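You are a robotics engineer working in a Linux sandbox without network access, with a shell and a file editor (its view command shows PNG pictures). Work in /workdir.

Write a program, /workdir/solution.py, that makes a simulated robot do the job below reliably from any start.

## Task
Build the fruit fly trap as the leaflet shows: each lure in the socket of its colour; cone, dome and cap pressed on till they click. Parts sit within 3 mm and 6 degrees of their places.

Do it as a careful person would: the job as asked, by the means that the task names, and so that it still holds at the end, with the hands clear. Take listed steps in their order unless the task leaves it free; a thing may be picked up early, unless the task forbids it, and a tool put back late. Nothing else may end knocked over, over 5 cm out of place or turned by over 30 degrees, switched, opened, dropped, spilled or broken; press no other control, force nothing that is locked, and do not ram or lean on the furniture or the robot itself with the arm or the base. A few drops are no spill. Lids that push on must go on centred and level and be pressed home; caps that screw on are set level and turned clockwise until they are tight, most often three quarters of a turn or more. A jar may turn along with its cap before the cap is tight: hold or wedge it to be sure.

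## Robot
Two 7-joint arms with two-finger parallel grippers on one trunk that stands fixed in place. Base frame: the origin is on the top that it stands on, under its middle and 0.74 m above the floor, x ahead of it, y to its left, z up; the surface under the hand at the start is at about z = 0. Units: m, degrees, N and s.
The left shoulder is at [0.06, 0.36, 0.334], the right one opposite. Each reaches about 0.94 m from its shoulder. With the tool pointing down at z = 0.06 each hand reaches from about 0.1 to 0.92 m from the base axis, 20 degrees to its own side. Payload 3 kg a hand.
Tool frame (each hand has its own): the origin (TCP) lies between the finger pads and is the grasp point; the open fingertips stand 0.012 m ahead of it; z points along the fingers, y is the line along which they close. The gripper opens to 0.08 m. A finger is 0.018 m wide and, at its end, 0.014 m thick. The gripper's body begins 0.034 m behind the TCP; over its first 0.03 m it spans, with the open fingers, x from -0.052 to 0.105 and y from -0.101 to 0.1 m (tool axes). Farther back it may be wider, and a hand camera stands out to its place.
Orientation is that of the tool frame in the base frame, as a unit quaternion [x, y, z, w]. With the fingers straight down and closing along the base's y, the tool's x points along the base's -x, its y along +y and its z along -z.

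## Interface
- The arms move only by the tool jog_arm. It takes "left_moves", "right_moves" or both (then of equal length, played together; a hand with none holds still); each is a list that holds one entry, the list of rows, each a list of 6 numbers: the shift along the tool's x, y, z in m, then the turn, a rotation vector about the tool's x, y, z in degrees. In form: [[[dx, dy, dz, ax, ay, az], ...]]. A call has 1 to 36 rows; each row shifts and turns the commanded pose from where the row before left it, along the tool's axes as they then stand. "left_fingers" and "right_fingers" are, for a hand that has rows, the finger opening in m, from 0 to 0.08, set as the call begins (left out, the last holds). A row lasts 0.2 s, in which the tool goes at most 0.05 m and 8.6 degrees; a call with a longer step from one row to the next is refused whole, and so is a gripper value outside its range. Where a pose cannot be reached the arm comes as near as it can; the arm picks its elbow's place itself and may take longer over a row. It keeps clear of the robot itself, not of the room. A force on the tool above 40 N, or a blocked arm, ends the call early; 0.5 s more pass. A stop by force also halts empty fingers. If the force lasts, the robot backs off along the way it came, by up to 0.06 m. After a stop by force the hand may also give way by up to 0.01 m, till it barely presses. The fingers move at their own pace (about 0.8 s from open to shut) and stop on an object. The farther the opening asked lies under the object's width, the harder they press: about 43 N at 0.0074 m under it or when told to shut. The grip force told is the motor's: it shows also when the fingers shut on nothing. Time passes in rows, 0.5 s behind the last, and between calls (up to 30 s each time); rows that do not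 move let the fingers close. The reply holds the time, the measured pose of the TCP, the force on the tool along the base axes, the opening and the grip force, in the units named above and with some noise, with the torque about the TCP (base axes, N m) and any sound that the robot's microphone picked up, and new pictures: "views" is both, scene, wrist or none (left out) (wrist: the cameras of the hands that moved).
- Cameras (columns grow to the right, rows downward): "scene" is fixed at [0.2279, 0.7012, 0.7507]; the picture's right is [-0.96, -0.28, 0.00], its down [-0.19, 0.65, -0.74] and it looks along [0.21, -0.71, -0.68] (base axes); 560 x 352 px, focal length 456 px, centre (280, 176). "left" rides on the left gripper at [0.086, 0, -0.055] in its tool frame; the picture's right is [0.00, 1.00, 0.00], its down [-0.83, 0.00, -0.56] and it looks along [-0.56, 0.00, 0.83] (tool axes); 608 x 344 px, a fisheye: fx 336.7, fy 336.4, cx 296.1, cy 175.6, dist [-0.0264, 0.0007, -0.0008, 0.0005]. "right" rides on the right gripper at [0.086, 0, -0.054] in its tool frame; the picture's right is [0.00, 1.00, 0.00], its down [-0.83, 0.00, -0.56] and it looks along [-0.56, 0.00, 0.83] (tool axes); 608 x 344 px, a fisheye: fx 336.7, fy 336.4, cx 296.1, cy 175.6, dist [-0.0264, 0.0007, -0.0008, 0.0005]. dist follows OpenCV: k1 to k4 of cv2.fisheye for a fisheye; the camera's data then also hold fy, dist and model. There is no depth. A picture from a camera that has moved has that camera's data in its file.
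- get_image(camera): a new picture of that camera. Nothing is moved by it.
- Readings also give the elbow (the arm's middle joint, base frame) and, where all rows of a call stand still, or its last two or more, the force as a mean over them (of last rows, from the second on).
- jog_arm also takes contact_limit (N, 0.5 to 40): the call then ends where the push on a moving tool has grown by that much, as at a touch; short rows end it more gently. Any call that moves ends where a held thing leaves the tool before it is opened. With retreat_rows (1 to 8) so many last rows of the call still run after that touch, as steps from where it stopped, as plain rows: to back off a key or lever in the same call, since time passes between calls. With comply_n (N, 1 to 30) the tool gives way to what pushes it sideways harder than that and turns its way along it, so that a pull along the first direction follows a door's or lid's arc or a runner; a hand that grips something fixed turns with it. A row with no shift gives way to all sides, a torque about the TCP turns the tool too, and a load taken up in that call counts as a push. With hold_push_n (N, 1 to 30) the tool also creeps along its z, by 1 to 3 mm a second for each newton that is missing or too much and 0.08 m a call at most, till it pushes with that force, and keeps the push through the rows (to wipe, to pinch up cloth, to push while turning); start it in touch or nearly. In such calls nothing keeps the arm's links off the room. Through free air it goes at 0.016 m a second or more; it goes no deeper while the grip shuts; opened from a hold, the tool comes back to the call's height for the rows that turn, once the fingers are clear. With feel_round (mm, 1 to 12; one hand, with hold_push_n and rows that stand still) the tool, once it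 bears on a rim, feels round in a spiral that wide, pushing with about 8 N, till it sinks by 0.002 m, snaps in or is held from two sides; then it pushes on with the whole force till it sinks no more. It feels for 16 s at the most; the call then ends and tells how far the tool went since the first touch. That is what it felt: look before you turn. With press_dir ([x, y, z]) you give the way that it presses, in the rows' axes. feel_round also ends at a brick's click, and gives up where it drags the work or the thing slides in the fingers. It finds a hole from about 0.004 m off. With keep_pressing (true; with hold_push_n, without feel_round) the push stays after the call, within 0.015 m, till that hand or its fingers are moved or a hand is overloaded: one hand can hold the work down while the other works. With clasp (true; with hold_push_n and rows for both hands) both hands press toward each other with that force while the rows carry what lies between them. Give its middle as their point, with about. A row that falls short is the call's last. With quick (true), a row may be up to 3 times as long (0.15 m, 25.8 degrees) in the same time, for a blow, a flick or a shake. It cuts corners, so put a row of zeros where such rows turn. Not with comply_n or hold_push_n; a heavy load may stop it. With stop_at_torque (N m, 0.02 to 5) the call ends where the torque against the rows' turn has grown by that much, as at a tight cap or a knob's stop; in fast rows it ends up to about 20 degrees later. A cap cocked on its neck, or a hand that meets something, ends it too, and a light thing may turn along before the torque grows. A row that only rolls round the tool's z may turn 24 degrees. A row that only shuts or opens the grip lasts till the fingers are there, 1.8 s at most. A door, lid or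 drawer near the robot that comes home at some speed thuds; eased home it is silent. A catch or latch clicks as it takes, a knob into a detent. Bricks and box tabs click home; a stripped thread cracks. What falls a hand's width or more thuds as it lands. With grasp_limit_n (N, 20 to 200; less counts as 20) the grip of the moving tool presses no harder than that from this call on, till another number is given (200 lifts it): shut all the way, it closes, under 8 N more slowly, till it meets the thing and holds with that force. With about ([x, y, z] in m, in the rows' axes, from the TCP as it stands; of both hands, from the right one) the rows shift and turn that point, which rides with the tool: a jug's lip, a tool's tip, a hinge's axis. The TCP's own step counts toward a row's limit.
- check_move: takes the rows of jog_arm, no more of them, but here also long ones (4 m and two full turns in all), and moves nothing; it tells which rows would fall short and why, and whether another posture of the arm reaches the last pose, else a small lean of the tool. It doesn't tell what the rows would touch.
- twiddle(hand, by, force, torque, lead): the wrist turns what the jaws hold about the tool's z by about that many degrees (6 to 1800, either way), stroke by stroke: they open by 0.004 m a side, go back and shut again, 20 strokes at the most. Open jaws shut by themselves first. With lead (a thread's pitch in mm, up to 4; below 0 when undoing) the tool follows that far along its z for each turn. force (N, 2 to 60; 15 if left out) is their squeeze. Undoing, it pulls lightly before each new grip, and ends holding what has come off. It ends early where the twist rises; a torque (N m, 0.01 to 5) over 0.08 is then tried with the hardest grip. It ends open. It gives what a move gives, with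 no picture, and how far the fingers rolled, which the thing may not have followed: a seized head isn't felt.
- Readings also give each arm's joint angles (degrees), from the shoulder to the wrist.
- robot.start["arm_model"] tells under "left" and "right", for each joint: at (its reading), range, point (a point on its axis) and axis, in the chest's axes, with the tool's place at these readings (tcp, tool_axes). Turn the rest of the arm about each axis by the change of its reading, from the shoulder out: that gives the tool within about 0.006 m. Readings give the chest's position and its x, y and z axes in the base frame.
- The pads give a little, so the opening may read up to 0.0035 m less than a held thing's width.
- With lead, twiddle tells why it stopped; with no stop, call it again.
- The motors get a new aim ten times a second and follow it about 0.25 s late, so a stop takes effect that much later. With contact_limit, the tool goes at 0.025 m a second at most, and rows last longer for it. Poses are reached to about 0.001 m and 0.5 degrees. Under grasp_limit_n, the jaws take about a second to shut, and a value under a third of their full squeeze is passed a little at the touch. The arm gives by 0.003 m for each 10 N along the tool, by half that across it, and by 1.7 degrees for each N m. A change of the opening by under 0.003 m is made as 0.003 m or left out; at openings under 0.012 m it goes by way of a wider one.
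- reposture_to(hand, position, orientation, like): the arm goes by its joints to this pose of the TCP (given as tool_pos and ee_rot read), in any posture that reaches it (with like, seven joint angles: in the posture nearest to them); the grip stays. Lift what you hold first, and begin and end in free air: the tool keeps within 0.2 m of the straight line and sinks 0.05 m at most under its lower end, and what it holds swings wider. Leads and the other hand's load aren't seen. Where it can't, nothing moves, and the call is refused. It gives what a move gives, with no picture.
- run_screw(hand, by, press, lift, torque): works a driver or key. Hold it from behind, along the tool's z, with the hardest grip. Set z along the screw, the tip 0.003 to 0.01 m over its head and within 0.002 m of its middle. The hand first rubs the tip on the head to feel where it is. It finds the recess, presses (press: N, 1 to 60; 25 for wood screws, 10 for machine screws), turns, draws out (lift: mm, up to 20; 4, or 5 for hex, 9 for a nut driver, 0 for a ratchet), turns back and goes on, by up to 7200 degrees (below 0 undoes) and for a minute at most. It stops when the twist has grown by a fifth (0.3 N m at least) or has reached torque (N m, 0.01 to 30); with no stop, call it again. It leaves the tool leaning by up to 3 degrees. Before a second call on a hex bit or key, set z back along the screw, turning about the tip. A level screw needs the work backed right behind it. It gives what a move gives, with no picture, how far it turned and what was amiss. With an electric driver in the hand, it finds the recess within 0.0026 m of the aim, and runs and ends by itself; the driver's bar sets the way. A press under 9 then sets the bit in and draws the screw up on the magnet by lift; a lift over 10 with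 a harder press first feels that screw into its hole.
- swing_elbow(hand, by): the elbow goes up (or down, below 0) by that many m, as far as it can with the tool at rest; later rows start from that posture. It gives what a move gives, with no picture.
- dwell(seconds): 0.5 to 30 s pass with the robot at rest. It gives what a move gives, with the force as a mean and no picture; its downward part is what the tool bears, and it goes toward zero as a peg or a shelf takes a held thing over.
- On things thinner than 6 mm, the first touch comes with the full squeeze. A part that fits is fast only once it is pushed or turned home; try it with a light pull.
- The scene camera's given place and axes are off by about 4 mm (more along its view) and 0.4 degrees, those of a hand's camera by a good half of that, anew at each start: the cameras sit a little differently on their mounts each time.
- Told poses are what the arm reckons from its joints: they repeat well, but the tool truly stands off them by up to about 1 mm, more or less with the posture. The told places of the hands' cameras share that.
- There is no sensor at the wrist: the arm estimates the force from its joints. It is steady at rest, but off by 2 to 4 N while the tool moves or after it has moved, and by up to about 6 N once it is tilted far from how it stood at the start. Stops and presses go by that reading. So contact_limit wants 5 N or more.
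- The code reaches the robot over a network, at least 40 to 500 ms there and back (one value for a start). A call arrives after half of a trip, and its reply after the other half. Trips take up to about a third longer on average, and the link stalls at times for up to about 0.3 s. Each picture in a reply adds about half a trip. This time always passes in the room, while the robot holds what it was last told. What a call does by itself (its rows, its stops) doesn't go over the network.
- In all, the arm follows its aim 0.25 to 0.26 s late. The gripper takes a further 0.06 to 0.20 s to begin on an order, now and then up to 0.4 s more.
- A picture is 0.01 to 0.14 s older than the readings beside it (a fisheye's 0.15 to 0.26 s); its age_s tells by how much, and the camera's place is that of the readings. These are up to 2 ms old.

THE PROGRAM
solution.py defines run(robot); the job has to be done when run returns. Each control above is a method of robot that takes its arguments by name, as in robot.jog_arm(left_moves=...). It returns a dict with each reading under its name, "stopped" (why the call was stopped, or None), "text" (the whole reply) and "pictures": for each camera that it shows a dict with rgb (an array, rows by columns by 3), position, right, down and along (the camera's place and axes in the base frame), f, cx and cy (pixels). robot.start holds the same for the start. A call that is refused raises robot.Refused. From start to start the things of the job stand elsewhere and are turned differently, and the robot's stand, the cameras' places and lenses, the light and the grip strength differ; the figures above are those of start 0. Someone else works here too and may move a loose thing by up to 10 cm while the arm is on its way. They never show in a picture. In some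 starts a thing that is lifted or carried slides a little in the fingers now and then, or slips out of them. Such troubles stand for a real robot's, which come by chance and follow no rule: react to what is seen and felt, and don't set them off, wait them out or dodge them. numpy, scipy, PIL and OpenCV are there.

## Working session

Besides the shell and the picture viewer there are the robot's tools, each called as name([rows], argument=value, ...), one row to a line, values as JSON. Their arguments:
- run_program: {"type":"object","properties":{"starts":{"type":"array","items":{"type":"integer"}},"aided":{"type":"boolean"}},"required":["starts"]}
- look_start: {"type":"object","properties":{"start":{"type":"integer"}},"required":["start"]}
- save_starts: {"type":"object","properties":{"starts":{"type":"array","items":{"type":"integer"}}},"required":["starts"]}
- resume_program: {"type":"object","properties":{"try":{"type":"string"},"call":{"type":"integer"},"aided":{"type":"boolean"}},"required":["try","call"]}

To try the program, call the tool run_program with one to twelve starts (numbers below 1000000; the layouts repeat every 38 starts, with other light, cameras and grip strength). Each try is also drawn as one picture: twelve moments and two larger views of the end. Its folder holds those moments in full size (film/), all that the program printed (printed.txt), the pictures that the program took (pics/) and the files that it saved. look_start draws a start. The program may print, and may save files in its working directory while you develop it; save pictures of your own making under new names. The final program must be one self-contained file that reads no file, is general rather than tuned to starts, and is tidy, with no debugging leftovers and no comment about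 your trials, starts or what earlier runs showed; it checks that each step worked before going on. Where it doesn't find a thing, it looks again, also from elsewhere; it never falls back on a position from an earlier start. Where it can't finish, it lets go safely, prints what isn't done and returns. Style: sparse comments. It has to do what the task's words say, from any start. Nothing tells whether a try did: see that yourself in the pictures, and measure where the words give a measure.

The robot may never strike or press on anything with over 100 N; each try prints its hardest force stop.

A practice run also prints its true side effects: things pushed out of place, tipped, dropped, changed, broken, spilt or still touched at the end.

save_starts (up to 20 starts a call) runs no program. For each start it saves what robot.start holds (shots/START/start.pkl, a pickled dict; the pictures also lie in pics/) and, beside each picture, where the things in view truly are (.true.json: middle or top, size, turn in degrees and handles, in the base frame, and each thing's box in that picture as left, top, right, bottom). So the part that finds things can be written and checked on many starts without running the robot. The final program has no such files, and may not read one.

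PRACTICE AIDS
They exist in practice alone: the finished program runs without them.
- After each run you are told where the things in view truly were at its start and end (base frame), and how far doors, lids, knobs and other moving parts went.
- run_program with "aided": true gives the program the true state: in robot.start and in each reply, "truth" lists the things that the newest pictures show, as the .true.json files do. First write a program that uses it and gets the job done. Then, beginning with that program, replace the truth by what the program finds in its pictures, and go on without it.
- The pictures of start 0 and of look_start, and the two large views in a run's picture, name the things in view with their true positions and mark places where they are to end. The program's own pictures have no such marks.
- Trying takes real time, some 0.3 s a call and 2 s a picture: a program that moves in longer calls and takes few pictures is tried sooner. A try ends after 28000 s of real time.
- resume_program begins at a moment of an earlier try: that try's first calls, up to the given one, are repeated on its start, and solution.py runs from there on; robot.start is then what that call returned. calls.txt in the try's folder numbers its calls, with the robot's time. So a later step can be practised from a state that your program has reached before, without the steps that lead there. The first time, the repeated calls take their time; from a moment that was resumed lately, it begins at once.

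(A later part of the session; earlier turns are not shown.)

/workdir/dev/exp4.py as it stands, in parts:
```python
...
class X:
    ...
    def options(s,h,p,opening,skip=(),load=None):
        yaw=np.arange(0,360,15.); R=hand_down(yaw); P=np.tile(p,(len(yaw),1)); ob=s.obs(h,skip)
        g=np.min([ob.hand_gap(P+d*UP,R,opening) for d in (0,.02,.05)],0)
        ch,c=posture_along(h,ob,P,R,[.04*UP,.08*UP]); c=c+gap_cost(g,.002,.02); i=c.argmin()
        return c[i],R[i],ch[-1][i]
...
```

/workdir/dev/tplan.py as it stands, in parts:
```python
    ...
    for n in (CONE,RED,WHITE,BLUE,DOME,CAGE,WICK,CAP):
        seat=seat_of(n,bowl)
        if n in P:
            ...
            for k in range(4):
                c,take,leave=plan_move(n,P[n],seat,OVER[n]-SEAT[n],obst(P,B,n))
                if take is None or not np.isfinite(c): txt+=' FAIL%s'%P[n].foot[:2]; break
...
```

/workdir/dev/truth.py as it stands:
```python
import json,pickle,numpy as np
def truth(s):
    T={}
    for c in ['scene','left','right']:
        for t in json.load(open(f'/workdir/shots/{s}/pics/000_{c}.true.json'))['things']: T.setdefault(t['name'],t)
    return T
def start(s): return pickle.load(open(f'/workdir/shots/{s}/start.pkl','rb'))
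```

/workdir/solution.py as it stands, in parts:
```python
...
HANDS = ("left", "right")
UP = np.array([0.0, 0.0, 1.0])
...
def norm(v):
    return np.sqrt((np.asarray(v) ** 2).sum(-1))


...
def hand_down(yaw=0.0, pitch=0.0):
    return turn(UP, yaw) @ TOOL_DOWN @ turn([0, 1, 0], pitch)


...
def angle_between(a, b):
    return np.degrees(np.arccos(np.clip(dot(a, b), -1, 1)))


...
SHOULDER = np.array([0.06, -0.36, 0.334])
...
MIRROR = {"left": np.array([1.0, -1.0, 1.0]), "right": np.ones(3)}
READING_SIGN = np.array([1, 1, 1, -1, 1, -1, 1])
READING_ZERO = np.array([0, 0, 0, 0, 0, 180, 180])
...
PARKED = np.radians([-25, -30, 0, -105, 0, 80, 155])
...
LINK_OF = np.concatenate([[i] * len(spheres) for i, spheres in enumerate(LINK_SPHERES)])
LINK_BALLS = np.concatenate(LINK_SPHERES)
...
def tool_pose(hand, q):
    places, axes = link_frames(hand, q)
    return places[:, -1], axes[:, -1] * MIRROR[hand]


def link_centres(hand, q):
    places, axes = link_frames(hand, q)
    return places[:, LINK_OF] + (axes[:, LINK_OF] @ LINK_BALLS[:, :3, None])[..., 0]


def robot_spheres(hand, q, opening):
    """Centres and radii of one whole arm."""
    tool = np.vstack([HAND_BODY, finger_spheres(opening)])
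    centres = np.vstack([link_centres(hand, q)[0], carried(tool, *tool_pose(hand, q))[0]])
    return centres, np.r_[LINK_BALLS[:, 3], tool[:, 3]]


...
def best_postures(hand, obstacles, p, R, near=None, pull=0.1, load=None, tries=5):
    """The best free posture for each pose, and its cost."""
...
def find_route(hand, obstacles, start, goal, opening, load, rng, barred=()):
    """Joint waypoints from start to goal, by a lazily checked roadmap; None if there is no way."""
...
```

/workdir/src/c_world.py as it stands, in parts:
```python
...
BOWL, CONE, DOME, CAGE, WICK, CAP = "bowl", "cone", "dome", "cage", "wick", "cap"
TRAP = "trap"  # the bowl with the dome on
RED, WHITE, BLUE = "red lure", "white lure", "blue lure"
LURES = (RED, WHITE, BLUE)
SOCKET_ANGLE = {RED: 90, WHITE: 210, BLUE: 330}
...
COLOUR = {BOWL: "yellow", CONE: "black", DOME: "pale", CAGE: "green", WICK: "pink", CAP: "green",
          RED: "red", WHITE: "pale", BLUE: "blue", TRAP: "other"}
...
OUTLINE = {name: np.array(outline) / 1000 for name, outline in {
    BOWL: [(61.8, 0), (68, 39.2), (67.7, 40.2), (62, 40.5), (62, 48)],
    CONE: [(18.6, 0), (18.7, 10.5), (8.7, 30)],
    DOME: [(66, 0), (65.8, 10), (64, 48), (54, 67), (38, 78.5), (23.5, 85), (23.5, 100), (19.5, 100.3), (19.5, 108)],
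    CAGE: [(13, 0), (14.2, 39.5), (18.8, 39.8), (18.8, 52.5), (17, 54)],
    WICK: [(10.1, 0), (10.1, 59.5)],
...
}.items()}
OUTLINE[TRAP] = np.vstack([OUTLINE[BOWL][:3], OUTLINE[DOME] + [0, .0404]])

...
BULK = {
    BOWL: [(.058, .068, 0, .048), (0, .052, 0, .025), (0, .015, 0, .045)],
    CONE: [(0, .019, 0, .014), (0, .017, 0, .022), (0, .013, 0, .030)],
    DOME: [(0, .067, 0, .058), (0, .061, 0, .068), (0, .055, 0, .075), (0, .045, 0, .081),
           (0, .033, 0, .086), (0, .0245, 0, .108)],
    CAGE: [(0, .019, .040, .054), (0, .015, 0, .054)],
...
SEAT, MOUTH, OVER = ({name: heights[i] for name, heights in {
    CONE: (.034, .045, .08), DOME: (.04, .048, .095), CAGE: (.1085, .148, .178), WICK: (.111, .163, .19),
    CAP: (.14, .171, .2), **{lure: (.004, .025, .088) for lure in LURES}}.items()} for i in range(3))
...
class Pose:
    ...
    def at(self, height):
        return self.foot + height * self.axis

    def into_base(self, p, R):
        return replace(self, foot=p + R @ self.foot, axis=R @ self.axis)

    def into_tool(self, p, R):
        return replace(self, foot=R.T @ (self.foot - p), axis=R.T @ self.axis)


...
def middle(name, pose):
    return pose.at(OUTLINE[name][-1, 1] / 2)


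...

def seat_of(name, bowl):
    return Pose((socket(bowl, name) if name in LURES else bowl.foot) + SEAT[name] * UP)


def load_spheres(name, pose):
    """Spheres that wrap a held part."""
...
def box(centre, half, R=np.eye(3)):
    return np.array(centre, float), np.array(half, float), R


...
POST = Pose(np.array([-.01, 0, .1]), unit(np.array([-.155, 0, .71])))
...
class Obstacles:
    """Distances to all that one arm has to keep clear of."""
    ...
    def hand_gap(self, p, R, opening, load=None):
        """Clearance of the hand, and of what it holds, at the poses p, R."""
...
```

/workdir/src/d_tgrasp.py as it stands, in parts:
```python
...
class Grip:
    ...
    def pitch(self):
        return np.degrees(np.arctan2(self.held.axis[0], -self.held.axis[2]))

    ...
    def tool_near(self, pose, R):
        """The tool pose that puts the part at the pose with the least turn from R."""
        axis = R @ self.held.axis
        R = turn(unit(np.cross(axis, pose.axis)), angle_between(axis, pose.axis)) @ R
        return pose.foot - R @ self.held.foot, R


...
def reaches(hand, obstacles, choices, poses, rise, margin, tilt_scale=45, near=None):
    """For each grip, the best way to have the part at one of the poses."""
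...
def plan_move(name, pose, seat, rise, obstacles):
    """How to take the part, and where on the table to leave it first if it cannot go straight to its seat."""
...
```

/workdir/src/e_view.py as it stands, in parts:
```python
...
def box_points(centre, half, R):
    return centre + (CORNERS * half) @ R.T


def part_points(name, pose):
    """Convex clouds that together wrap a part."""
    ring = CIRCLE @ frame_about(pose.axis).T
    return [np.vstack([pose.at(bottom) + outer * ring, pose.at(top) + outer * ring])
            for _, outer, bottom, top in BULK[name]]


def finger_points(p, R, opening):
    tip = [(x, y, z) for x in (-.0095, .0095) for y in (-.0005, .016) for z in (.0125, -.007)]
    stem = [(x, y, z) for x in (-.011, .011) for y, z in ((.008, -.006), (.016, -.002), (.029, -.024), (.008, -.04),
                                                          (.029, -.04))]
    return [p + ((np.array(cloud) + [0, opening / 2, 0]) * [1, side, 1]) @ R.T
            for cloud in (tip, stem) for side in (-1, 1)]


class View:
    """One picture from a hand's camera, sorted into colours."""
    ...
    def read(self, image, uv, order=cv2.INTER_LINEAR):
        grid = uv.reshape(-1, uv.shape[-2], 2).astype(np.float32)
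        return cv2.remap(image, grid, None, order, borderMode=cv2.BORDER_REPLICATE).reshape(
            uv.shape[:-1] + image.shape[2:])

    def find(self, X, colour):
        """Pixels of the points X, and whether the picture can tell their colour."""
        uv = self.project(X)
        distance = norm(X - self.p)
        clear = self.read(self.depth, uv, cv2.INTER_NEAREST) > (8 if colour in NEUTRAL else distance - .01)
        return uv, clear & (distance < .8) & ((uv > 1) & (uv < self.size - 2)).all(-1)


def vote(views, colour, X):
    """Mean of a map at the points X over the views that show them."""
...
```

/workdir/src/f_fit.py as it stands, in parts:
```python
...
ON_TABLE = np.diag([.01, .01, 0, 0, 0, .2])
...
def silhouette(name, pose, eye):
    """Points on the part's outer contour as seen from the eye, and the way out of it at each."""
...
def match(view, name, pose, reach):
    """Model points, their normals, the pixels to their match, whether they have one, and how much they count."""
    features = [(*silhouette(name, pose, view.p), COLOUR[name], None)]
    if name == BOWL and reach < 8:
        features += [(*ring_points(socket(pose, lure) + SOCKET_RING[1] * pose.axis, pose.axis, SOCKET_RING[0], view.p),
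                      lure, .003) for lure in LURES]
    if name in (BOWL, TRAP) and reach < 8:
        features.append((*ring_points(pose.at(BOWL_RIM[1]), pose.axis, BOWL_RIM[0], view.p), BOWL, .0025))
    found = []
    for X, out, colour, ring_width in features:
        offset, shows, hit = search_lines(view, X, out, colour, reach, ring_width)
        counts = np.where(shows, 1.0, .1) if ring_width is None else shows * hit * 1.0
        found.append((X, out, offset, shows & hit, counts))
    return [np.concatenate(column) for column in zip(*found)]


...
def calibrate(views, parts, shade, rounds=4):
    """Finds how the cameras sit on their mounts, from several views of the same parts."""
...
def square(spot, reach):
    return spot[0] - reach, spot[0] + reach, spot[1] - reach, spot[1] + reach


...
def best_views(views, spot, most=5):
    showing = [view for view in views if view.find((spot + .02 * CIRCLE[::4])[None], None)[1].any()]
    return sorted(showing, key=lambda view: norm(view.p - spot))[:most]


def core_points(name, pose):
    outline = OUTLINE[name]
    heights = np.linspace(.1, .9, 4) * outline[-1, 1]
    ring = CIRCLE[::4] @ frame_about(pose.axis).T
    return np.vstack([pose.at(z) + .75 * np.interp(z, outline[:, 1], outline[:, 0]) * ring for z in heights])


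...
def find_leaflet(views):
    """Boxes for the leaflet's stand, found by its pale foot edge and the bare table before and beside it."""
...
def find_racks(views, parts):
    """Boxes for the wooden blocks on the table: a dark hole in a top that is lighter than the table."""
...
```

```bash
cd /workdir && cat > src/g_arms.py <<'E'
# ---------------------------------------------------------------- the robot

FEET = np.array([(*SHOULDER[:2] * MIRROR[hand][:2], z, r) for hand in HANDS for z, r in ((.03, .074), (.1, .062))]
                + [(0, 0, z, .05) for z in (.03, .07)] + [(*POST.at(t), .02) for t in np.arange(0, .5, .025)])
GIVE = 0.0003  # m that the arm yields for each N along the tool


def other(hand):
    return HANDS[hand == "left"]


class Arms:
    """The robot's controls in terms of base-frame poses."""

    def __init__(self, robot):
        self.robot, self.reading = robot, robot.start
        self.mounts = {hand: np.zeros(6) for hand in HANDS}
        self.sounds = []

    def note(self, reading):
        self.reading = reading
        self.sounds += [line for line in reading["text"].splitlines() if line.startswith("heard")]
        return reading["stopped"]

    def posture(self, hand):
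        return np.radians(READING_SIGN * np.array(self.reading[hand + "_joint angles"]) + READING_ZERO)

    def pose(self, hand):
        return np.array(self.reading[hand + "_tool_pos"]), Rotation.from_quat(self.reading[hand + "_ee_rot"]).as_matrix()

    def opening(self, hand):
        return self.reading[hand + "_grip_width"]

    def force(self, hand):
        return np.array(self.reading.get(hand + "_mean force", self.reading[hand + "_ft_force"]))

    def jog(self, hand, shift=np.zeros(3), R=None, step=.025, rest=0, fingers=None, **options):
        """Moves the tool straight by the shift while it turns to R; tells why it stopped early, if it did."""
        start = self.pose(hand)[1]
        twist = np.zeros(3) if R is None else Rotation.from_matrix(start.T @ R).as_rotvec()
        count = min(36 - rest, int(np.ceil(max(norm(shift) / step, np.degrees(norm(twist)) / 5))))
        rows = [np.r_[shift @ start @ Rotation.from_rotvec(twist * i / count).as_matrix(), np.degrees(twist)] / count
                for i in range(count)] + [np.zeros(6)] * max(rest, count == 0)
        if fingers is not None:
            options[hand + "_fingers"] = float(np.clip(fingers, 0, .08))
        return self.note(self.robot.jog_arm(**{hand + "_moves": [np.array(rows).tolist()]}, **options))

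    def move(self, hand, p, R=None, **options):
        return self.jog(hand, p - self.pose(hand)[0], R, **options)

    def hop(self, hand, q):
        """Goes to the posture by the joints; tells whether it got there."""
        (p,), (R,) = tool_pose(hand, q)
        try:
            stopped = self.note(self.robot.reposture_to(
                hand=hand, position=p.tolist(), orientation=Rotation.from_matrix(R).as_quat().tolist(),
                like=((np.degrees(q) - READING_ZERO) * READING_SIGN).tolist()))
        except self.robot.Refused:
            return False
        return not stopped

    def look(self, hand, **options):
        self.jog(hand, rest=2, views="wrist", **options)
        centres, radii = robot_spheres(other(hand), self.posture(other(hand)), .08)
        own = LINK_OF <= 4
        spheres = (np.vstack([centres, link_centres(hand, self.posture(hand))[0][own], FEET[:, :3]]),
                   np.r_[radii, LINK_BALLS[own, 3], FEET[:, 3]])
        return View(self.reading["pictures"][hand], self.mounts[hand], spheres,
                    finger_points(*self.pose(hand), self.opening(hand)))


E
cat > src/h_bench.py <<'E'
# ---------------------------------------------------------------- what is on the table

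ORDER = (CONE, *LURES, DOME, CAGE, WICK, CAP)
CLEAR_FIT, FAIR_FIT = 0.6, 0.45
# Until the table has been seen, all that may stand on it.
UNSEEN = [box([.62, 0, .13], [.22, .8, .14]), box([.4, 0, .06], [.5, .8, .06])]


class Bench:
    """Where the parts are, kept up to date from the pictures."""

    def __init__(self):
        self.loose, self.seated, self.boxes, self.leaflet = {}, [], UNSEEN, []

    def base(self):
        return TRAP if DOME in self.seated else BOWL

    def seat(self, name):
        return seat_of(name, self.loose[self.base()])

    def mark_seated(self, name):
        self.loose.pop(name, None)
        self.seated.append(name)
        if name == DOME:
            self.loose[TRAP] = self.loose.pop(BOWL)

    def things(self, *without):
        showing = [name for name in self.seated if DOME not in self.seated or SEAT[name] > SEAT[DOME]]
        things = {**self.loose, **{name: self.seat(name) for name in showing}}
        return {name: pose for name, pose in things.items() if name not in without}

    def shade(self, views, name, held={}):
        """Marks in the views what other things hide."""
        things = {**self.things(name), **held}
        if name in self.seated:
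            things.pop(self.base())
        clouds = [box_points(*b) for b in self.leaflet] + [c for item in things.items() for c in part_points(*item)]
        for view in views:
            view.shade(clouds)
        return views

    def nearest(self, views, name):
        return self.shade(best_views(views, middle(name, self.loose[name]), 8), name)

    def survey(self, views):
        """Finds all that stands on the table, and how the cameras sit."""
        self.leaflet = find_leaflet(views)
        for names, rounds in (((BOWL, DOME, CAP, CAGE, WICK, RED, BLUE), 4), ((CONE, WHITE), 2)):
            for name in names:
                fit = seek(self.shade(views, name), name)
                if fit.score > .3:
                    self.loose[name] = fit.pose
            calibrate(views, self.loose, self.nearest, rounds)
        self.boxes = self.leaflet + find_racks(self.shade(views, None), self.loose)
        for name in list(self.loose):
            if refine(self.nearest(views, name), name, self.loose[name], reaches=(4,)).score < FAIR_FIT:
                del self.loose[name]

    def confirm(self, name, views, held={}):
        """Finds the part again at or near its last place; tells whether it was found."""
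        last, veiled = self.loose[name], DOME in held
        self.shade(views, name, {} if veiled else held)
        fit = refine(views, RIM if veiled else name, last)
        if fit.score < CLEAR_FIT:
            found = seek(self.shade(views, name, held), name, square(middle(name, last), .14))
            if found.score > fit.score + .1:
                fit = found
        if fit.score < FAIR_FIT:
            return False
        self.loose[name] = fit.pose
        return True

    def follow_others(self, view, name):
        """Notices other parts in the view that are no longer where they were."""
        for part, pose in list(self.loose.items()):
            X = core_points(part, pose)[None]
            if part != name and self.shade([view], part)[0].find(X, COLOUR[part])[1].mean() > .9:
                if vote([view], "wood", X).mean() > .5:
                    found = seek([view], part, square(middle(part, pose), .14))
                    if found.score > CLEAR_FIT:
                        self.loose[part] = found.pose


E
cat > src/i_job.py <<'E'
# ---------------------------------------------------------------- the job

# Tool poses (x, y, yaw, pitch) from which the right hand sees its half of the table.
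SURVEY = [(.30, -.16, -70, -10), (.30, -.56, -60, -12), (.37, -.36, 0, -8), (.32, -.06, 0, -8),
          (.36, -.1, 170, -10), (.40, -.36, -170, -10), (.34, -.56, 130, -10)]
SURVEY_HEIGHT = 0.34
CLICKING = (CONE, DOME, CAP)
LET_GO = {CAGE: .001, WICK: .005}  # how far above its seat the fingers have to leave a part
IN_FINGERS = np.array([[.002, 0, 0, 0, 0, 0], [0, .0003, 0, 0, 0, 0], [0, 0, .003, 0, 0, 0], [0] * 6, [0, 0, 0, 0, .08, 0],
                       [0] * 6])


class Stuck(Exception):
    """The job cannot be finished."""


class Setback(Exception):
    """A step went wrong and has to be planned anew."""


class Job:
    def __init__(self, robot):
        self.arms, self.bench, self.rng = Arms(robot), Bench(), np.random.default_rng(0)
        self.hand = None  # the hand at work; the other one is parked
        self.name, self.grip = None, None  # what it holds, and how

    # Moving about

    def obstacles(self, hand, *without, parked=False):
        posture = PARKED if parked else self.arms.posture(other(hand))
        return Obstacles(self.bench.things(*without), self.bench.boxes, robot_spheres(other(hand), posture, .08))

    def load(self):
        return load_spheres(self.name, self.grip.held) if self.grip else None

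    def held(self):
        return {self.name: self.grip.held.into_base(*self.arms.pose(self.hand))} if self.grip else {}

    def check_hold(self):
        if self.grip and abs(self.arms.opening(self.hand) - self.grip.width) > .006:
            self.grip = None
            raise Setback(f"the {self.name} left the fingers")

    def travel(self, goal, hand=None):
        hand, barred = hand or self.hand, []
        for _ in range(6):
            start = self.arms.posture(hand)
            route = find_route(hand, self.obstacles(hand), start, goal, self.arms.opening(hand), self.load(),
                               self.rng, barred)
            for q in route or []:
                arrived = self.arms.hop(hand, q)
                if not arrived and self.grip:
                    self.arms.jog(hand, rest=4)
                self.check_hold()
                if not arrived:
                    barred.append((start, q))
                    break
                start = q
            else:
                if route:
                    return
        raise Setback(f"the {hand} arm found no way")

    def use(self, hand):
        if self.hand not in (hand, None):
            self.travel(PARKED)
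        self.hand = hand

    # Looking

    def view_from(self, p, R):
        near = self.arms.posture(self.hand)[None]
        obstacles = self.obstacles(self.hand)
        (q,), (cost,) = best_postures(self.hand, obstacles, p[None], R[None], near, load=self.load())
        if cost > 25 or obstacles.hand_gap(p[None], R[None], .08, self.load())[0] < .02:
            return []
        self.travel(q)
        return [self.arms.look(self.hand)]

    def sweep(self, hand, twist=0):
        self.use(hand)
        side = MIRROR[hand][1]
        return [view for x, y, yaw, pitch in SURVEY for view in self.view_from(
            np.array([x, y * side, SURVEY_HEIGHT]), hand_down(yaw * side + twist, pitch))]

    def survey(self):
        for hand in HANDS:
            self.arms.jog(hand, max(0, SURVEY_HEIGHT + .02 - self.arms.pose(hand)[0][2]) * UP, step=.04)
        self.travel(PARKED, "right")
        self.bench.survey(self.sweep("left") + self.sweep("right"))

    def search(self, name, spot=None):
        """Looks for a part from around the spot, then all over the table."""
        def found():
            fit = seek(self.bench.shade(views, name, {}), name)
            if fit.score > CLEAR_FIT:
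                self.bench.loose[name] = fit.pose
            return fit.score > CLEAR_FIT

        views = []
        if spot is not None:
            p = np.array([np.clip(spot[0], .27, .45), np.clip(spot[1], -.55, .55), .27])
            for yaw in (90, 0, -90, 180):
                views += self.view_from(p, hand_down(yaw, -12))
                if len(views) > 1 and found():
                    return
        for twist in (0, 45, -45):
            for hand in (self.hand,) if self.grip else (self.hand, other(self.hand)):
                views += self.sweep(hand, twist)
                if found():
                    return
        raise Stuck(f"the {name} is nowhere to be seen")

    def sight(self, name, views):
        """Updates a part's place from the views; where it is gone, finds it and has the step planned anew."""
        last = self.bench.loose[name]
        if not self.bench.confirm(name, views, self.held()):
            self.search(name, last.foot)
            return False
        pose = self.bench.loose[name]
        return norm(pose.foot - last.foot) < .008 and angle_between(pose.axis, last.axis) < 10

    def check_grip(self, view):
        """Measures whether the part has slid in the fingers."""
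        self.check_hold()
        p, R = self.arms.pose(self.hand)
        view.shade([])
        freedom = IN_FINGERS @ np.kron(np.eye(2), R.T)
        fit = refine([view], self.name, self.grip.held.into_base(p, R), freedom, p, (30, 20, 14, 10, 7, 5, 5))
        self.seen_held = fit.pose.into_tool(p, R), fit.score

    # Handling

    def pick(self, name, take):
        self.use(take.hand)
        hand, arms, grip = self.hand, self.arms, take.grip
        self.travel(take.behind)
        view = arms.look(hand, fingers=grip.width + PICK_MARGIN)
        if not self.sight(name, [view]):
            return False
        self.bench.follow_others(view, name)
        p, R = grip.tool_near(self.bench.loose[name], take.R)
        arms.move(hand, p - .04 * R[:, 2], R)
        if arms.move(hand, p, step=.005, contact_limit=8):
            arms.jog(hand, -HOVER * R[:, 2])
            raise Setback(f"the hand met something on its way to the {name}")
        arms.jog(hand, rest=5, fingers=0, grasp_limit_n=25 if name == WICK else 200)
        view = arms.look(hand)
        if abs(arms.opening(hand) - grip.width) > .005:
            self.let_go(grip.width + PICK_MARGIN)
            raise Setback(f"the fingers missed the {name}")
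        pose = self.bench.loose.pop(name)
        view.shade([])
        fit = refine([view], name, pose, ON_TABLE / 5)
        self.name, self.grip = name, Grip(fit.pose.into_tool(*arms.pose(hand)), arms.opening(hand))
        self.check_grip(view)
        arms.jog(hand, LIFT * UP, step=.015)
        self.check_hold()
        return True

    def let_go(self, opening):
        self.grip = None
        self.arms.jog(self.hand, rest=3, fingers=opening)
        self.arms.jog(self.hand, -HOVER * self.arms.pose(self.hand)[1][:, 2], step=.015)

    def bring(self, pose, height):
        """Carries the held part to this height over the pose."""
        way, = reaches(self.hand, self.obstacles(self.hand), [self.grip], [raised(pose, .004)], height, RELEASE_MARGIN,
                       near=self.arms.posture(self.hand))
        if way.hand is None:
            raise Setback(f"the hand cannot bring the {self.name} there")
        self.travel(way.above)

    def line_up(self, pose, height):
        self.arms.move(self.hand, *self.grip.tool_near(raised(pose, height), self.arms.pose(self.hand)[1]), step=.015)

    def above_seat(self):
        return self.held()[self.name].foot[2] - SEAT[self.name]

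    def set_down(self, pose):
        name = self.name
        self.bring(pose, LIFT / 2)
        self.check_grip(self.arms.look(self.hand))
        self.line_up(pose, .008)
        self.arms.jog(self.hand, -.0085 * UP, step=.002, contact_limit=6)
        self.bench.loose[name] = pose
        self.let_go(self.grip.width + PICK_MARGIN)
        self.sight(name, [self.arms.look(self.hand)])

    def aim(self):
        """Brings the held part right over its seat, by sight of both."""
        name, bench = self.name, self.bench
        for _ in range(4):
            self.bring(raised(bench.seat(name), LET_GO.get(name, 0)), OVER[name] - SEAT[name])
            for height in (OVER[name], MOUTH[name] + .008):
                if height < OVER[name]:
                    self.line_up(bench.seat(name), OVER[name] - SEAT[name])
                    self.line_up(bench.seat(name), height - SEAT[name])
                view = self.arms.look(self.hand)
                self.check_grip(view)
                if not self.sight(bench.base(), [view]):
                    break
            else:
                return self.line_up(bench.seat(name), MOUTH[name] + .004 - SEAT[name])
            self.arms.jog(self.hand, max(0, OVER[name] - SEAT[name] - self.above_seat()) * UP)
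        raise Setback("the bowl does not stay in place")

    def clicked(self):
        return any("snap" in sound or "click" in sound for sound in self.arms.sounds)

    def press(self, idle):
        """Pushes harder step by step until the part clicks."""
        for _ in range(20):
            if self.clicked() or self.arms.force(self.hand)[2] - idle > 31 or self.above_seat() < -.004:
                break
            if self.arms.jog(self.hand, -.0015 * UP, rest=2):
                break
        self.arms.jog(self.hand, max(0, self.arms.force(self.hand)[2] - idle) * GIVE * UP, rest=2)

    def insert(self):
        name, arms, hand = self.name, self.arms, self.hand
        self.aim()
        arms.sounds.clear()
        idle = arms.force(hand)[2]
        arms.jog(hand, (LET_GO.get(name, 0) - self.above_seat()) * UP, step=.003, rest=2, contact_limit=7)
        self.check_hold()
        if name in CLICKING:
            self.press(idle)
        home = self.above_seat() < LET_GO.get(name, 0) + .003 and (name not in CLICKING or self.clicked())
        if not home:
            arms.jog(hand, (OVER[name] - SEAT[name] - self.above_seat()) * UP, step=.01)
            raise Setback(f"the {name} did not go home")
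        self.bench.mark_seated(name)
        self.let_go(self.grip.width + RELEASE_MARGIN)
        self.sight(self.bench.base(), [arms.look(hand)])

    def advance(self, name):
        bench = self.bench
        if self.grip:
            return self.insert()
        for needed in (bench.base(), name):
            if needed not in bench.loose:
                self.search(needed, self.arms.pose(self.hand)[0])
        obstacles = {hand: self.obstacles(hand, name, parked=True) for hand in HANDS}
        seat = raised(bench.seat(name), LET_GO.get(name, 0) + .004)
        cost, take, leave = plan_move(name, bench.loose[name], seat, OVER[name] - SEAT[name], obstacles)
        if not np.isfinite(cost):
            raise Stuck(f"no hand can get at the {name}")
        if self.pick(name, take) and leave:
            self.set_down(leave.pose)

    def build(self):
        self.survey()
        for name in ORDER:
            for _ in range(12):
                try:
                    self.advance(name)
                except Setback as setback:
                    print(f"Trying again: {setback}.")
                if name in self.bench.seated:
                    break
            else:
                raise Stuck(f"the {name} could not be fitted")

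    def finish(self):
        self.travel(PARKED)


def run(robot):
    job = Job(robot)
    try:
        job.build()
    except Stuck as reason:
        print(f"Not done: {reason}.")
    job.finish()
E
python - <<'E'
s=open('/workdir/src/c_world.py').read()
s=s.replace('''TRAP = "trap"  # the bowl with the dome on
''','''TRAP = "trap"  # the bowl with the dome on
RIM = "rim"  # what shows of the bowl through the held dome
''')
s=s.replace('''OUTLINE[TRAP] = ''','''OUTLINE[RIM] = OUTLINE[BOWL]
OUTLINE[TRAP] = ''')
s=s.replace('''def seat_of(''','''def raised(pose, height):
    return replace(pose, foot=pose.foot + height * UP)


def seat_of(''')
open('/workdir/src/c_world.py','w').write(s)
s=open('/workdir/src/f_fit.py').read()
s=s.replace('''    features = [(*silhouette(name, pose, view.p), COLOUR[name], None)]
''','''    features = [] if name == RIM else [(*silhouette(name, pose, view.p), COLOUR[name], None)]
''')
s=s.replace("if name in (BOWL, TRAP) and reach < 8:","if name in (BOWL, TRAP) and reach < 8 or name == RIM:")
s=s.replace("np.where(shows, 1.0, .1) if ring_width is None else","np.where(shows, 1.0, .1) if len(found) == 0 else")
open('/workdir/src/f_fit.py','w').write(s)
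E
cat > dev/hook.py <<'E'


# ---- development logging
import pickle, time as _time
_NAMES = {'trap bowl':'bowl','black entry cone':'cone','clear dome':'dome','green wick cage':'cage','pink wick':'wick','green hanger cap':'cap','red lure':'red lure','white lure':'white lure','blue lure':'blue lure'}
_T={}; _S={'n':0,'pics':[],'tag':'','job':None}
def _mm(v): return np.round(np.array(v)*1000,1).tolist()
def _log(*a): print('[%d %.0f]'%(_S['n'],_S['job'].arms.reading['time']),*a)
_note=Arms.note
def note(self,r):
    _S['n']+=1
    for t in r.get('truth') or []:
        n=_NAMES.get(t['name'])
        if n:
            o=_T.get(n); _T[n]=t
            if o and norm(np.array(o['centre'])-t['centre'])>.004 and n!=_S['job'].name: _log('   TRUTH moved',n,o['centre'],t['centre'],t['tilt'])
    x=_note(self,r)
    extra=[l[:150] for l in r['text'].split('\n') if not l.startswith(('left_','right_','chest','time','left joints','right joints','stops so far')) and 'picture' not in l and l.strip()]
    if extra: _log('   ..',extra)
    if r.get('pictures'):
        j=_S['job']
        for h,pic in r['pictures'].items():
            _S['pics'].append(dict(n=_S['n'],tag=_S['tag'],cam=h,pic=pic,read={k:v for k,v in r.items() if k!='pictures'},mount=self.mounts[h].copy(),name=j.name,
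               held=(j.grip.held.foot,j.grip.held.axis) if j.grip else None,loose={n:(p.foot,p.axis,p.yaw) for n,p in j.bench.loose.items()},seated=list(j.bench.seated)))
    return x
Arms.note=note
def _err(n,pose):
    t=_T.get(BOWL if n==TRAP else n)
    if not t: return ''
    c=pose.at(t['size'][2]/2 if t['tilt']<5 else BULK[n][-1][3]/2)
    return 'err %s tilt %d/%.1f'%(_mm(c-t['centre']),t['tilt'],angle_between(pose.axis,UP))+(' yaw %.1f'%((pose.yaw-t['yaw']+180)%360-180) if n==BOWL else '')
def _wrap(cls,f,after=None,before=None):
    g=getattr(cls,f)
    def w(self,*a,**k):
        old=_S['tag']
        if cls is Job and f not in('sight','check_grip','travel','line_up'): _S['tag']=f
        if before: before(self,*a)
        try: r=g(self,*a,**k)
        finally: _S['tag']=old
        if after: after(self,r,*a)
        return r
    setattr(cls,f,w)
_refine=refine
def refine(v,n,*a,**k):
    f=_refine(v,n,*a,**k); _S['score']=f.score; return f
_seek=seek
def seek(v,n,*a,**k):
    f=_seek(v,n,*a,**k)
    if _S['tag']!='survey': _log('   seek',n,len(v),'%.2f'%f.score,f.pose.foot.round(3),f.pose.axis.round(2),_err(n,f.pose))
    return f
_wrap(Job,'survey',lambda j,r:_log('survey',{h:_mm(m) for h,m in j.arms.mounts.items()},'boxes',len(j.bench.boxes),'missing',[n for n in (BOWL,)+ORDER if n not in j.bench.loose],'; '.join(n+' '+_err(n,p) for n,p in j.bench.loose.items() if _T.get(n) and norm(middle(n,p)[:2]-_T[n]['centre'][:2])>.002)))
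_wrap(Bench,'confirm',lambda b,r,n,*a:_log('  confirm',n,r,'%.2f'%_S['score'],b.loose[n].foot.round(4),_err(n,b.loose[n])))
_wrap(Job,'pick',before=lambda j,n,t:_log('=== pick',n,t.hand,'pitch %.0f cost %.1f'%(t.grip.pitch(),t.cost)))
def _cg(j,r,v):
    p,R=j.arms.pose(j.hand); s,sc=j.seen_held; g=j.grip.held
    _log('  held w %.1f'%(j.arms.opening(j.hand)*1000),_mm(g.foot),_err(j.name,g.into_base(p,R)),'| seen %.2f'%sc,_mm(s.foot),'%.1f'%(Grip(s,0).pitch()-Grip(g,0).pitch()),_err(j.name,s.into_base(p,R)))
_wrap(Job,'check_grip',_cg)
_wrap(Job,'search',before=lambda j,n,*a:_log('search',n))
_wrap(Job,'set_down',before=lambda j,p,*a:_log('set_down',p.foot.round(3),p.axis.round(2)))
_wrap(Job,'aim'); _wrap(Job,'insert',lambda j,r:_log('  done',j.name,[(_T[n]['centre'],_T[n]['tilt'],_T[n]['foot_top_z']) for n in (j.name,BOWL) if n in _T]))
_jog=Arms.jog
def jog(self,hand,*a,**k):
    r=_jog(self,hand,*a,**k); j=_S['job']
    if j.grip and _S['tag']=='insert': _log('     z %.1f'%(j.above_seat()*1000),'xy',_mm((j.held()[j.name].foot-j.bench.seat(j.name).foot)[:2]),'F',self.force(hand).round(0).tolist())
    return r
Arms.jog=jog
_hop=Arms.hop
def hop(self,hand,q):
    n=_S['n']; r=_hop(self,hand,q)
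    if _S['n']==n: _S['n']+=1; _log('   REFUSED hop',hand)
    elif np.abs(np.degrees(self.posture(hand)-q)).max()>10: _log('   hop off',np.degrees(self.posture(hand)-q).round())
    return r
Arms.hop=hop
_init=Job.__init__
def init(self,robot): _init(self,robot); _S['job']=self
Job.__init__=init
_run=run
def run(robot):
    try: _run(robot)
    finally:
        for d in _S['pics']: d['pic']={**d['pic'],'rgb':cv2.imencode('.png',d['pic']['rgb'])[1]}
        pickle.dump(_S['pics'],open('pics.pkl','wb')); _log('end cpu %.0f'%_time.process_time())
E
sed -i 's/seat=seat_of(n,bowl)/seat=seat_of(n,bowl); rs=raised(seat,LET_GO.get(n,0)+.004)/; s/plan_move(n,P\[n\],seat,/plan_move(n,P[n],rs,/' dev/tplan.py
export OMP_NUM_THREADS=1; python dev/tplan.py 0 6 7; cat src/*.py dev/hook.py > solution.py; python -c "import ast;ast.parse(open('solution.py').read())"; df -h /workdir | tail -1
```

```text
0 [0.255 0.109] 3s cone r0:1 | red  r-24:5 | whit r0:1 | blue r0:1 | dome l0:1 | cage l-24:5 | wick l-12:4 | cap l0:1
6 [0.184 0.143] 6s cone l12:5 | red  r-24:4 | whit r0:1 | blue r-48:17> r-12:1 | dome r0:1 | cage l24:5 | wick r-12:4 | cap r0:1
7 [ 0.237 -0.015] 2s cone l0:1 | red  l0:1 | whit r0:2 | blue r0:1 | dome l0:0 | cage r0:2 | wick l0:3 | cap l12:2
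/dev/vda        252G  1.9G   80G   3% /
```

run_program(starts=[0,1,7,22], aided=true)

```text
start 0: the program ran to its end; ended at 291 s after 154 calls; force stops 0; side effects: trap lure red is still touched; picture: runs/009_start0/film.png
truly, at the start (base frame, m): trap bowl middle [0.255, 0.109, 0.024], turned 33.0 degrees; red lure middle [0.134, 0.248, 0.032], turned -21.0 degrees; white lure middle [0.39, 0.163, 0.032], turned 127.0 degrees; blue lure middle [0.46, 0.259, 0.032], turned -71.0 degrees; green wick cage middle [0.173, -0.271, 0.027], turned -40.0 degrees; pink wick middle [0.292, -0.267, 0.03], turned -176.0 degrees; black entry cone middle [0.45, 0.074, 0.015], turned 170.0 degrees; clear dome middle [0.265, -0.1, 0.054], turned -121.0 degrees; green hanger cap middle [0.429, -0.105, 0.028], turned -72.0 degrees; leaflet middle [0.659, 0.142, 0.133], turned -94.0 degrees
truly, at the end (base frame, m): trap bowl middle [0.256, 0.105, 0.024], turned 33.0 degrees; red lure middle [0.384, -0.517, 0.596], turned -154.0 degrees; white lure middle [0.39, 0.163, 0.032], turned 127.0 degrees; blue lure middle [0.46, 0.259, 0.032], turned -71.0 degrees; green wick cage middle [0.173, -0.271, 0.027], turned -40.0 degrees; pink wick middle [0.292, -0.267, 0.03], turned -176.0 degrees; black entry cone middle [0.256, 0.105, 0.049], turned 154.0 degrees; clear dome middle [0.265, -0.1, 0.054], turned -121.0 degrees; green hanger cap middle [0.429, -0.105, 0.028], turned -72.0 degrees
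[130 249]   held w 15.9 [24.8, 0.6, 63.1] err [-1.5, 0.6, -0.8] tilt 1/0.2 | seen 0.78 [24.4, 1.5, 63.2] 0.5 err [-2.0, -0.1, -0.8] tilt 1/0.3
[130 249]   confirm bowl True 0.63 [0.2579 0.1024 0.    ] err [1.9, -2.6, 0.0] tilt 0/0.0 yaw -3.7
[133 253]   held w 15.6 [24.8, 0.6, 63.1] err [-2.4, 1.0, -0.9] tilt 1/0.2 | seen 0.63 [24.6, 1.2, 64.0] 0.0 err [-3.1, 0.7, -1.6] tilt 1/0.2
[133 253]   confirm bowl True 0.72 [0.2576 0.1024 0.    ] err [1.6, -2.6, 0.0] tilt 0/0.0 yaw -3.7
[135 257]    .. ["stopped in row 4 (right hand): the force on the tool changed by as much as was asked; the commanded pose now lies on the row's line, as far along as t"]
[135 257]      z 19.5 xy [1.1, 0.2] F [-1.0, -1.0, 1.0]
[136 259]      z 83.9 xy [0.1, 0.1] F [1.0, -0.0, -2.0]
Trying again: the red lure did not go home.
[138 262]   held w 15.9 [24.8, 0.6, 63.1] err [-2.1, 0.3, -0.5] tilt 0/0.3 | seen 0.79 [24.0, 1.2, 63.2] 1.4 err [-2.3, -0.2, -0.3] tilt 0/1.6
[138 262]   confirm bowl True 0.62 [0.2574 0.1027 0.    ] err [1.4, -2.3, 0.0] tilt 0/0.0 yaw -3.4
[141 266]   held w 15.6 [24.8, 0.6, 63.1] err [-1.7, 0.5, -0.2] tilt 1/0.2 | seen 0.62 [26.7, 1.2, 62.4] -2.2 err [-1.3, -0.5, -0.3] tilt 1/2.3
[141 266]   confirm bowl True 0.72 [0.2574 0.1025 0.    ] err [1.4, -2.5, 0.0] tilt 0/0.0 yaw -3.4
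[143 270]    .. ["stopped in row 4 (right hand): the force on the tool changed by as much as was asked; the commanded pose now lies on the row's line, as far along as t"]
[143 270]      z 19.2 xy [-0.4, 0.5] F [2.0, -0.0, 1.0]
[144 272]      z 84.8 xy [-0.6, 0.1] F [1.0, -1.0, -2.0]
Trying again: the red lure did not go home.
[146 275]   held w 15.6 [24.8, 0.6, 63.1] err [-2.2, 0.5, -0.9] tilt 0/0.3 | seen 0.79 [24.3, 1.3, 63.2] 1.0 err [-2.4, -0.1, -0.8] tilt 0/1.2
[146 275]   confirm bowl True 0.62 [0.2578 0.1024 0.    ] err [1.8, -2.6, 0.0] tilt 0/0.0 yaw -4.0
[149 279]   held w 15.6 [24.8, 0.6, 63.1] err [-2.1, 0.6, -0.8] tilt 1/0.2 | seen 0.63 [25.0, 1.2, 63.4] -0.4 err [-2.6, 0.1, -1.2] tilt 1/0.6
[149 279]   confirm bowl True 0.71 [0.2574 0.1024 0.    ] err [1.4, -2.6, 0.0] tilt 0/0.0 yaw -3.3
[151 282]    .. ["stopped in row 4 (right hand): the force on the tool changed by as much as was asked; the commanded pose now lies on the row's line, as far along as t"]
[151 282]      z 19.5 xy [0.1, 0.9] F [-0.0, -0.0, 0.0]
[152 285]      z 83.6 xy [-0.8, 0.1] F [0.0, -1.0, -1.0]
Trying again: the red lure did not go home.
Not done: the red lure could not be fitted.
[154 290] end cpu 17

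start 1: the program ran to its end; ended at 265 s after 126 calls; force stops 0; side effects: none; picture: runs/009_start1/film.png
truly, at the start (base frame, m): trap bowl middle [0.361, 0.201, 0.024], turned -63.0 degrees; red lure middle [0.168, 0.317, 0.032], turned -38.0 degrees; white lure middle [0.167, 0.611, 0.032], turned 163.0 degrees; blue lure middle [0.434, 0.476, 0.032], turned 9.0 degrees; green wick cage middle [0.305, -0.157, 0.027], turned -112.0 degrees; pink wick middle [0.431, -0.019, 0.03], turned 86.0 degrees; black entry cone middle [0.225, 0.322, 0.015], turned -131.0 degrees; clear dome middle [0.169, -0.023, 0.054], turned -124.0 degrees; green hanger cap middle [0.349, 0.372, 0.028], turned -129.0 degrees; leaflet middle [0.647, 0.444, 0.133], turned -84.0 degrees
truly, at the end (base frame, m): trap bowl middle [0.361, 0.201, 0.024], turned -63.0 degrees; red lure middle [0.168, 0.317, 0.032], turned -38.0 degrees; white lure middle [0.167, 0.611, 0.032], turned 163.0 degrees; blue lure middle [0.434, 0.476, 0.032], turned 9.0 degrees; green wick cage middle [0.305, -0.157, 0.027], turned -112.0 degrees; pink wick middle [0.431, -0.019, 0.03], turned 86.0 degrees; black entry cone middle [0.193, 0.334, 0.015], turned -108.0 degrees; clear dome middle [0.169, -0.023, 0.054], turned -124.0 degrees; green hanger cap middle [0.349, 0.372, 0.028], turned -129.0 degrees
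ne True 0.73 [0.192  0.3354 0.    ] err [-1.0, 1.4, 0.0] tilt 0/0.0
[80 176]    .. ["right hand out of reach, approached as far as the arm can: row 3 (row 3: the arm would meet the robot's body; short by 0.005 m and 0.0 degrees)"]
[84 184]    .. ['right hand out of reach, approached as far as the arm can: row 5 (row 5: the arm is stretched; short by 0.008 m and 0.0 degrees)']
Trying again: the fingers missed the cone.
[84 184] === pick cone right pitch 36 cost 5.8
[86 188]   confirm cone True 0.73 [0.1923 0.3354 0.    ] err [-0.7, 1.4, 0.0] tilt 0/0.0
[88 191]    .. ["right hand out of reach, approached as far as the arm can: row 3 (row 3: the arm would meet the robot's body; short by 0.005 m and 0.0 degrees)"]
Trying again: the fingers missed the cone.
[92 199] === pick cone right pitch 36 cost 5.6
[94 203]   confirm cone True 0.75 [0.1922 0.3355 0.    ] err [-0.8, 1.5, 0.0] tilt 0/0.0
[96 206]    .. ["right hand out of reach, approached as far as the arm can: row 2 (row 2: the arm would meet the robot's body; short by 0.003 m and 0.0 degrees)"]
[100 214]    .. ['right hand out of reach, approached as far as the arm can: row 5 (row 5: the arm is stretched; short by 0.008 m and 0.0 degrees)']
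Trying again: the fingers missed the cone.
[100 214] === pick cone right pitch 36 cost 5.7
[102 218]   confirm cone True 0.73 [0.1922 0.3357 0.    ] err [-0.8, 1.7, 0.0] tilt 0/0.0
[104 221]    .. ["right hand out of reach, approached as far as the arm can: row 3 (row 3: the arm would meet the robot's body; short by 0.005 m and 0.0 degrees)"]
[108 229]    .. ['right hand out of reach, approached as far as the arm can: row 5 (row 5: the arm is stretched; short by 0.008 m and 0.0 degrees)']
Trying again: the fingers missed the cone.
[108 229] === pick cone right pitch 36 cost 5.7
[110 233]   confirm cone True 0.76 [0.1924 0.3356 0.    ] err [-0.6, 1.6, 0.0] tilt 0/0.0
[112 236]    .. ["right hand out of reach, approached as far as the arm can: row 3 (row 3: the arm would meet the robot's body; short by 0.005 m and 0.0 degrees)"]
Trying again: the fingers missed the cone.
[116 244] === pick cone right pitch 36 cost 5.5
[118 248]   confirm cone True 0.74 [0.1923 0.3358 0.    ] err [-0.7, 1.8, 0.0] tilt 0/0.0
[120 251]    .. ["right hand out of reach, approached as far as the arm can: row 2 (row 2: the arm would meet the robot's body; short by 0.003 m and 0.0 degrees)"]
Trying again: the fingers missed the cone.
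Not done: the cone could not be fitted.
[126 265] end cpu 31

start 7: the program ran to its end; ended at 361 s after 205 calls; force stops 0; side effects: none; picture: runs/009_start7/film.png
truly, at the start (base frame, m): trap bowl middle [0.237, -0.015, 0.024], turned -170.0 degrees; red lure middle [0.372, -0.073, 0.032], turned 145.0 degrees; white lure middle [0.381, 0.132, 0.032], turned -84.0 degrees; blue lure middle [0.365, 0.341, 0.032], turned -132.0 degrees; green wick cage middle [0.426, -0.434, 0.027], turned -38.0 degrees; pink wick middle [0.212, -0.183, 0.03], turned 131.0 degrees; black entry cone middle [0.429, -0.016, 0.015], turned -42.0 degrees; clear dome middle [0.373, -0.209, 0.054], turned 176.0 degrees; green hanger cap middle [0.285, -0.344, 0.028], turned 41.0 degrees; leaflet middle [0.607, 0.174, 0.133], turned -92.0 degrees
truly, at the end (base frame, m): trap bowl middle [0.236, -0.019, 0.024], turned -171.0 degrees; red lure middle [0.243, -0.058, 0.036], turned 39.0 degrees; white lure middle [0.267, 0.006, 0.036], turned -24.0 degrees; blue lure middle [0.199, -0.005, 0.036], turned -147.0 degrees; green wick cage middle [0.236, -0.019, 0.133], turned 51.0 degrees; black entry cone middle [0.236, -0.019, 0.049], turned 10.0 degrees; clear dome middle [0.236, -0.019, 0.094], turned 171.0 degrees; green hanger cap middle [0.236, -0.019, 0.168], turned 73.0 degrees
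  ] err [0.4, 0.8, -0.0] tilt 0/0.0
[158 280]   done cage [([0.236, -0.019, 0.133], 0, [0.106, 0.16]), ([0.236, -0.019, 0.024], 0, [0.0, 0.048])]
[158 280] === pick wick left pitch 0 cost 0.2
[163 292]   confirm wick True 0.87 [ 0.2118 -0.1818  0.    ] err [-0.2, 1.2, 0.0] tilt 0/0.0
[167 299]   held w 17.1 [-0.3, 0.8, 58.7] err [0.2, -0.8, -0.0] tilt 0/0.0 | seen 0.57 [-3.2, 0.4, 61.2] 1.5 err [-1.7, -1.6, -2.5] tilt 0/1.5
[171 305]   held w 17.1 [-0.3, 0.8, 58.7] err [0.1, -0.1, -0.4] tilt 0/0.3 | seen 0.58 [-3.6, 0.6, 62.0] 1.2 err [-2.5, -0.7, -3.7] tilt 0/1.5
[171 305]   confirm trap True 0.84 [ 0.2359 -0.0186  0.    ] err [-0.1, 0.4, -0.0] tilt 0/0.0
[174 308]   held w 17.1 [-0.3, 0.8, 58.7] err [-0.4, -1.0, -0.5] tilt 0/0.2 | seen 0.58 [-3.1, 0.5, 61.3] 1.3 err [-2.5, -1.2, -3.2] tilt 0/1.2
[174 308]   confirm trap True 0.82 [ 0.2356 -0.0183  0.    ] err [-0.4, 0.7, -0.0] tilt 0/0.0
[176 314]      z 5.7 xy [-0.2, -0.6] F [-0.0, -1.0, 1.0]
[179 318]   confirm trap True 0.83 [ 0.2358 -0.0187  0.    ] err [-0.2, 0.3, -0.0] tilt 0/0.0
[179 318]   done wick [([0.236, -0.018, 0.14], 0, [0.11, 0.17]), ([0.236, -0.019, 0.024], 0, [0.0, 0.048])]
[179 318] === pick cap left pitch 12 cost 0.8
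[182 325]   confirm cap True 0.88 [ 0.2847 -0.3438  0.    ] err [-0.3, 0.2, 0.5] tilt 0/0.0
[186 331]   held w 47.1 [-7.0, 0.4, 30.5] err [-0.5, 0.0, 0.5] tilt 0/0.0 | seen 0.77 [-7.3, 0.3, 30.3] 3.2 err [0.2, -0.9, 0.6] tilt 0/3.2
[190 338]   held w 47.1 [-7.0, 0.4, 30.5] err [0.4, 0.2, 1.3] tilt 4/0.3 | seen 0.76 [-6.5, 0.3, 31.5] -0.2 err [0.9, -0.0, 0.4] tilt 4/0.4
[190 338]   confirm trap True 0.84 [ 0.2357 -0.0185  0.    ] err [-0.3, 0.5, -0.0] tilt 0/0.0
[193 341]   held w 47.1 [-7.0, 0.4, 30.5] err [-0.2, -0.1, 1.1] tilt 4/0.4 | seen 0.69 [-5.8, 0.0, 31.1] -0.2 err [1.0, -0.4, 0.8] tilt 4/0.5
[193 341]   confirm trap True 0.86 [ 0.2357 -0.0185  0.    ] err [-0.3, 0.5, -0.0] tilt 0/0.0
[195 346]      z 2.0 xy [-0.2, -0.7] F [1.0, 0.0, 7.0]
[196 347]      z 1.6 xy [-0.2, -0.8] F [-0.0, 2.0, 12.0]
[197 348]      z 1.5 xy [-0.2, -0.9] F [-0.0, 1.0, 15.0]
[198 350]      z 1.1 xy [0.2, -0.9] F [-0.0, 1.0, 17.0]
[199 351]    .. ['heard: snap']
[199 351]      z 0.0 xy [0.9, -1.1] F [1.0, 2.0, 21.0]
[200 352]      z 0.3 xy [0.4, -0.3] F [1.0, -1.0, 6.0]
[203 356]   confirm trap True 0.84 [ 0.2358 -0.0186  0.    ] err [-0.2, 0.4, 0.0] tilt 0/0.0
[203 356]   done cap [([0.236, -0.019, 0.168], 0, [0.14, 0.196]), ([0.236, -0.019, 0.024], 0, [0.0, 0.048])]
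[205 361] end cpu 22

start 22: the program ran to its end; ended at 309 s after 197 calls; force stops 0; side effects: none; picture: runs/009_start22/film.png
truly, at the start (base frame, m): trap bowl middle [0.221, 0.095, 0.024], turned 140.0 degrees; red lure middle [0.44, 0.203, 0.032], turned 133.0 degrees; green wick cage middle [0.216, -0.288, 0.027], turned 49.0 degrees; pink wick middle [0.454, -0.198, 0.03], turned -60.0 degrees; black entry cone middle [0.507, 0.234, 0.015], turned 54.0 degrees; clear dome middle [0.325, -0.149, 0.054], turned -122.0 degrees; green hanger cap middle [0.461, 0.018, 0.028], turned 127.0 degrees; leaflet middle [0.665, 0.206, 0.133], turned -87.0 degrees
truly, at the end (base frame, m): trap bowl middle [0.221, 0.096, 0.024], turned 140.0 degrees; red lure middle [0.195, 0.066, 0.036], turned -152.0 degrees; white lure middle [0.261, 0.09, 0.036], turned 3.0 degrees; blue lure middle [0.21, 0.346, 0.032], turned -94.0 degrees; green wick cage middle [0.216, -0.288, 0.027], turned 49.0 degrees; pink wick middle [0.454, -0.198, 0.03], turned -60.0 degrees; black entry cone middle [0.221, 0.096, 0.049], turned 85.0 degrees; clear dome middle [0.325, -0.149, 0.054], turned -122.0 degrees; green hanger cap middle [0.461, 0.018, 0.028], turned 127.0 degrees
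 [0.2091 0.3471 0.    ] err [-0.9, 1.1, 0.0] tilt 0/0.0
[143 232]    .. ["right hand out of reach, approached as far as the arm can: row 2 (row 2: the arm would meet the robot's body; short by 0.005 m and 0.0 degrees)"]
Trying again: the fingers missed the blue lure.
[147 238] === pick blue lure right pitch -24 cost 1.5
[149 241]   confirm blue lure True 0.85 [0.2091 0.347  0.    ] err [-0.9, 1.0, 0.0] tilt 0/0.0
[151 243]    .. ["right hand out of reach, approached as far as the arm can: row 2 (row 2: the arm would meet the robot's body; short by 0.005 m and 0.0 degrees)"]
Trying again: the fingers missed the blue lure.
[155 249] === pick blue lure right pitch -24 cost 1.5
[157 252]   confirm blue lure True 0.85 [0.209  0.3474 0.    ] err [-1.0, 1.4, 0.0] tilt 0/0.0
[159 254]    .. ["right hand out of reach, approached as far as the arm can: row 2 (row 2: the arm would meet the robot's body; short by 0.005 m and 0.0 degrees)"]
Trying again: the fingers missed the blue lure.
[163 260] === pick blue lure right pitch -24 cost 1.5
[165 262]   confirm blue lure True 0.84 [0.2088 0.3471 0.    ] err [-1.2, 1.1, 0.0] tilt 0/0.0
[167 265]    .. ["right hand out of reach, approached as far as the arm can: row 2 (row 2: the arm would meet the robot's body; short by 0.005 m and 0.0 degrees)"]
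Trying again: the fingers missed the blue lure.
[171 271] === pick blue lure right pitch -24 cost 1.5
[173 273]   confirm blue lure True 0.85 [0.2092 0.347  0.    ] err [-0.8, 1.0, 0.0] tilt 0/0.0
[175 275]    .. ["right hand out of reach, approached as far as the arm can: row 2 (row 2: the arm would meet the robot's body; short by 0.004 m and 0.0 degrees)"]
Trying again: the fingers missed the blue lure.
[179 282] === pick blue lure right pitch -24 cost 1.5
[181 284]   confirm blue lure True 0.85 [0.2087 0.3472 0.    ] err [-1.3, 1.2, 0.0] tilt 0/0.0
[183 286]    .. ["right hand out of reach, approached as far as the arm can: row 2 (row 2: the arm would meet the robot's body; short by 0.005 m and 0.0 degrees)"]
Trying again: the fingers missed the blue lure.
[187 292] === pick blue lure right pitch -24 cost 1.5
[189 295]   confirm blue lure True 0.84 [0.2088 0.347  0.    ] err [-1.2, 1.0, 0.0] tilt 0/0.0
[191 297]    .. ["right hand out of reach, approached as far as the arm can: row 2 (row 2: the arm would meet the robot's body; short by 0.005 m and 0.0 degrees)"]
Trying again: the fingers missed the blue lure.
Not done: the blue lure could not be fitted.
[197 309] end cpu 27
```

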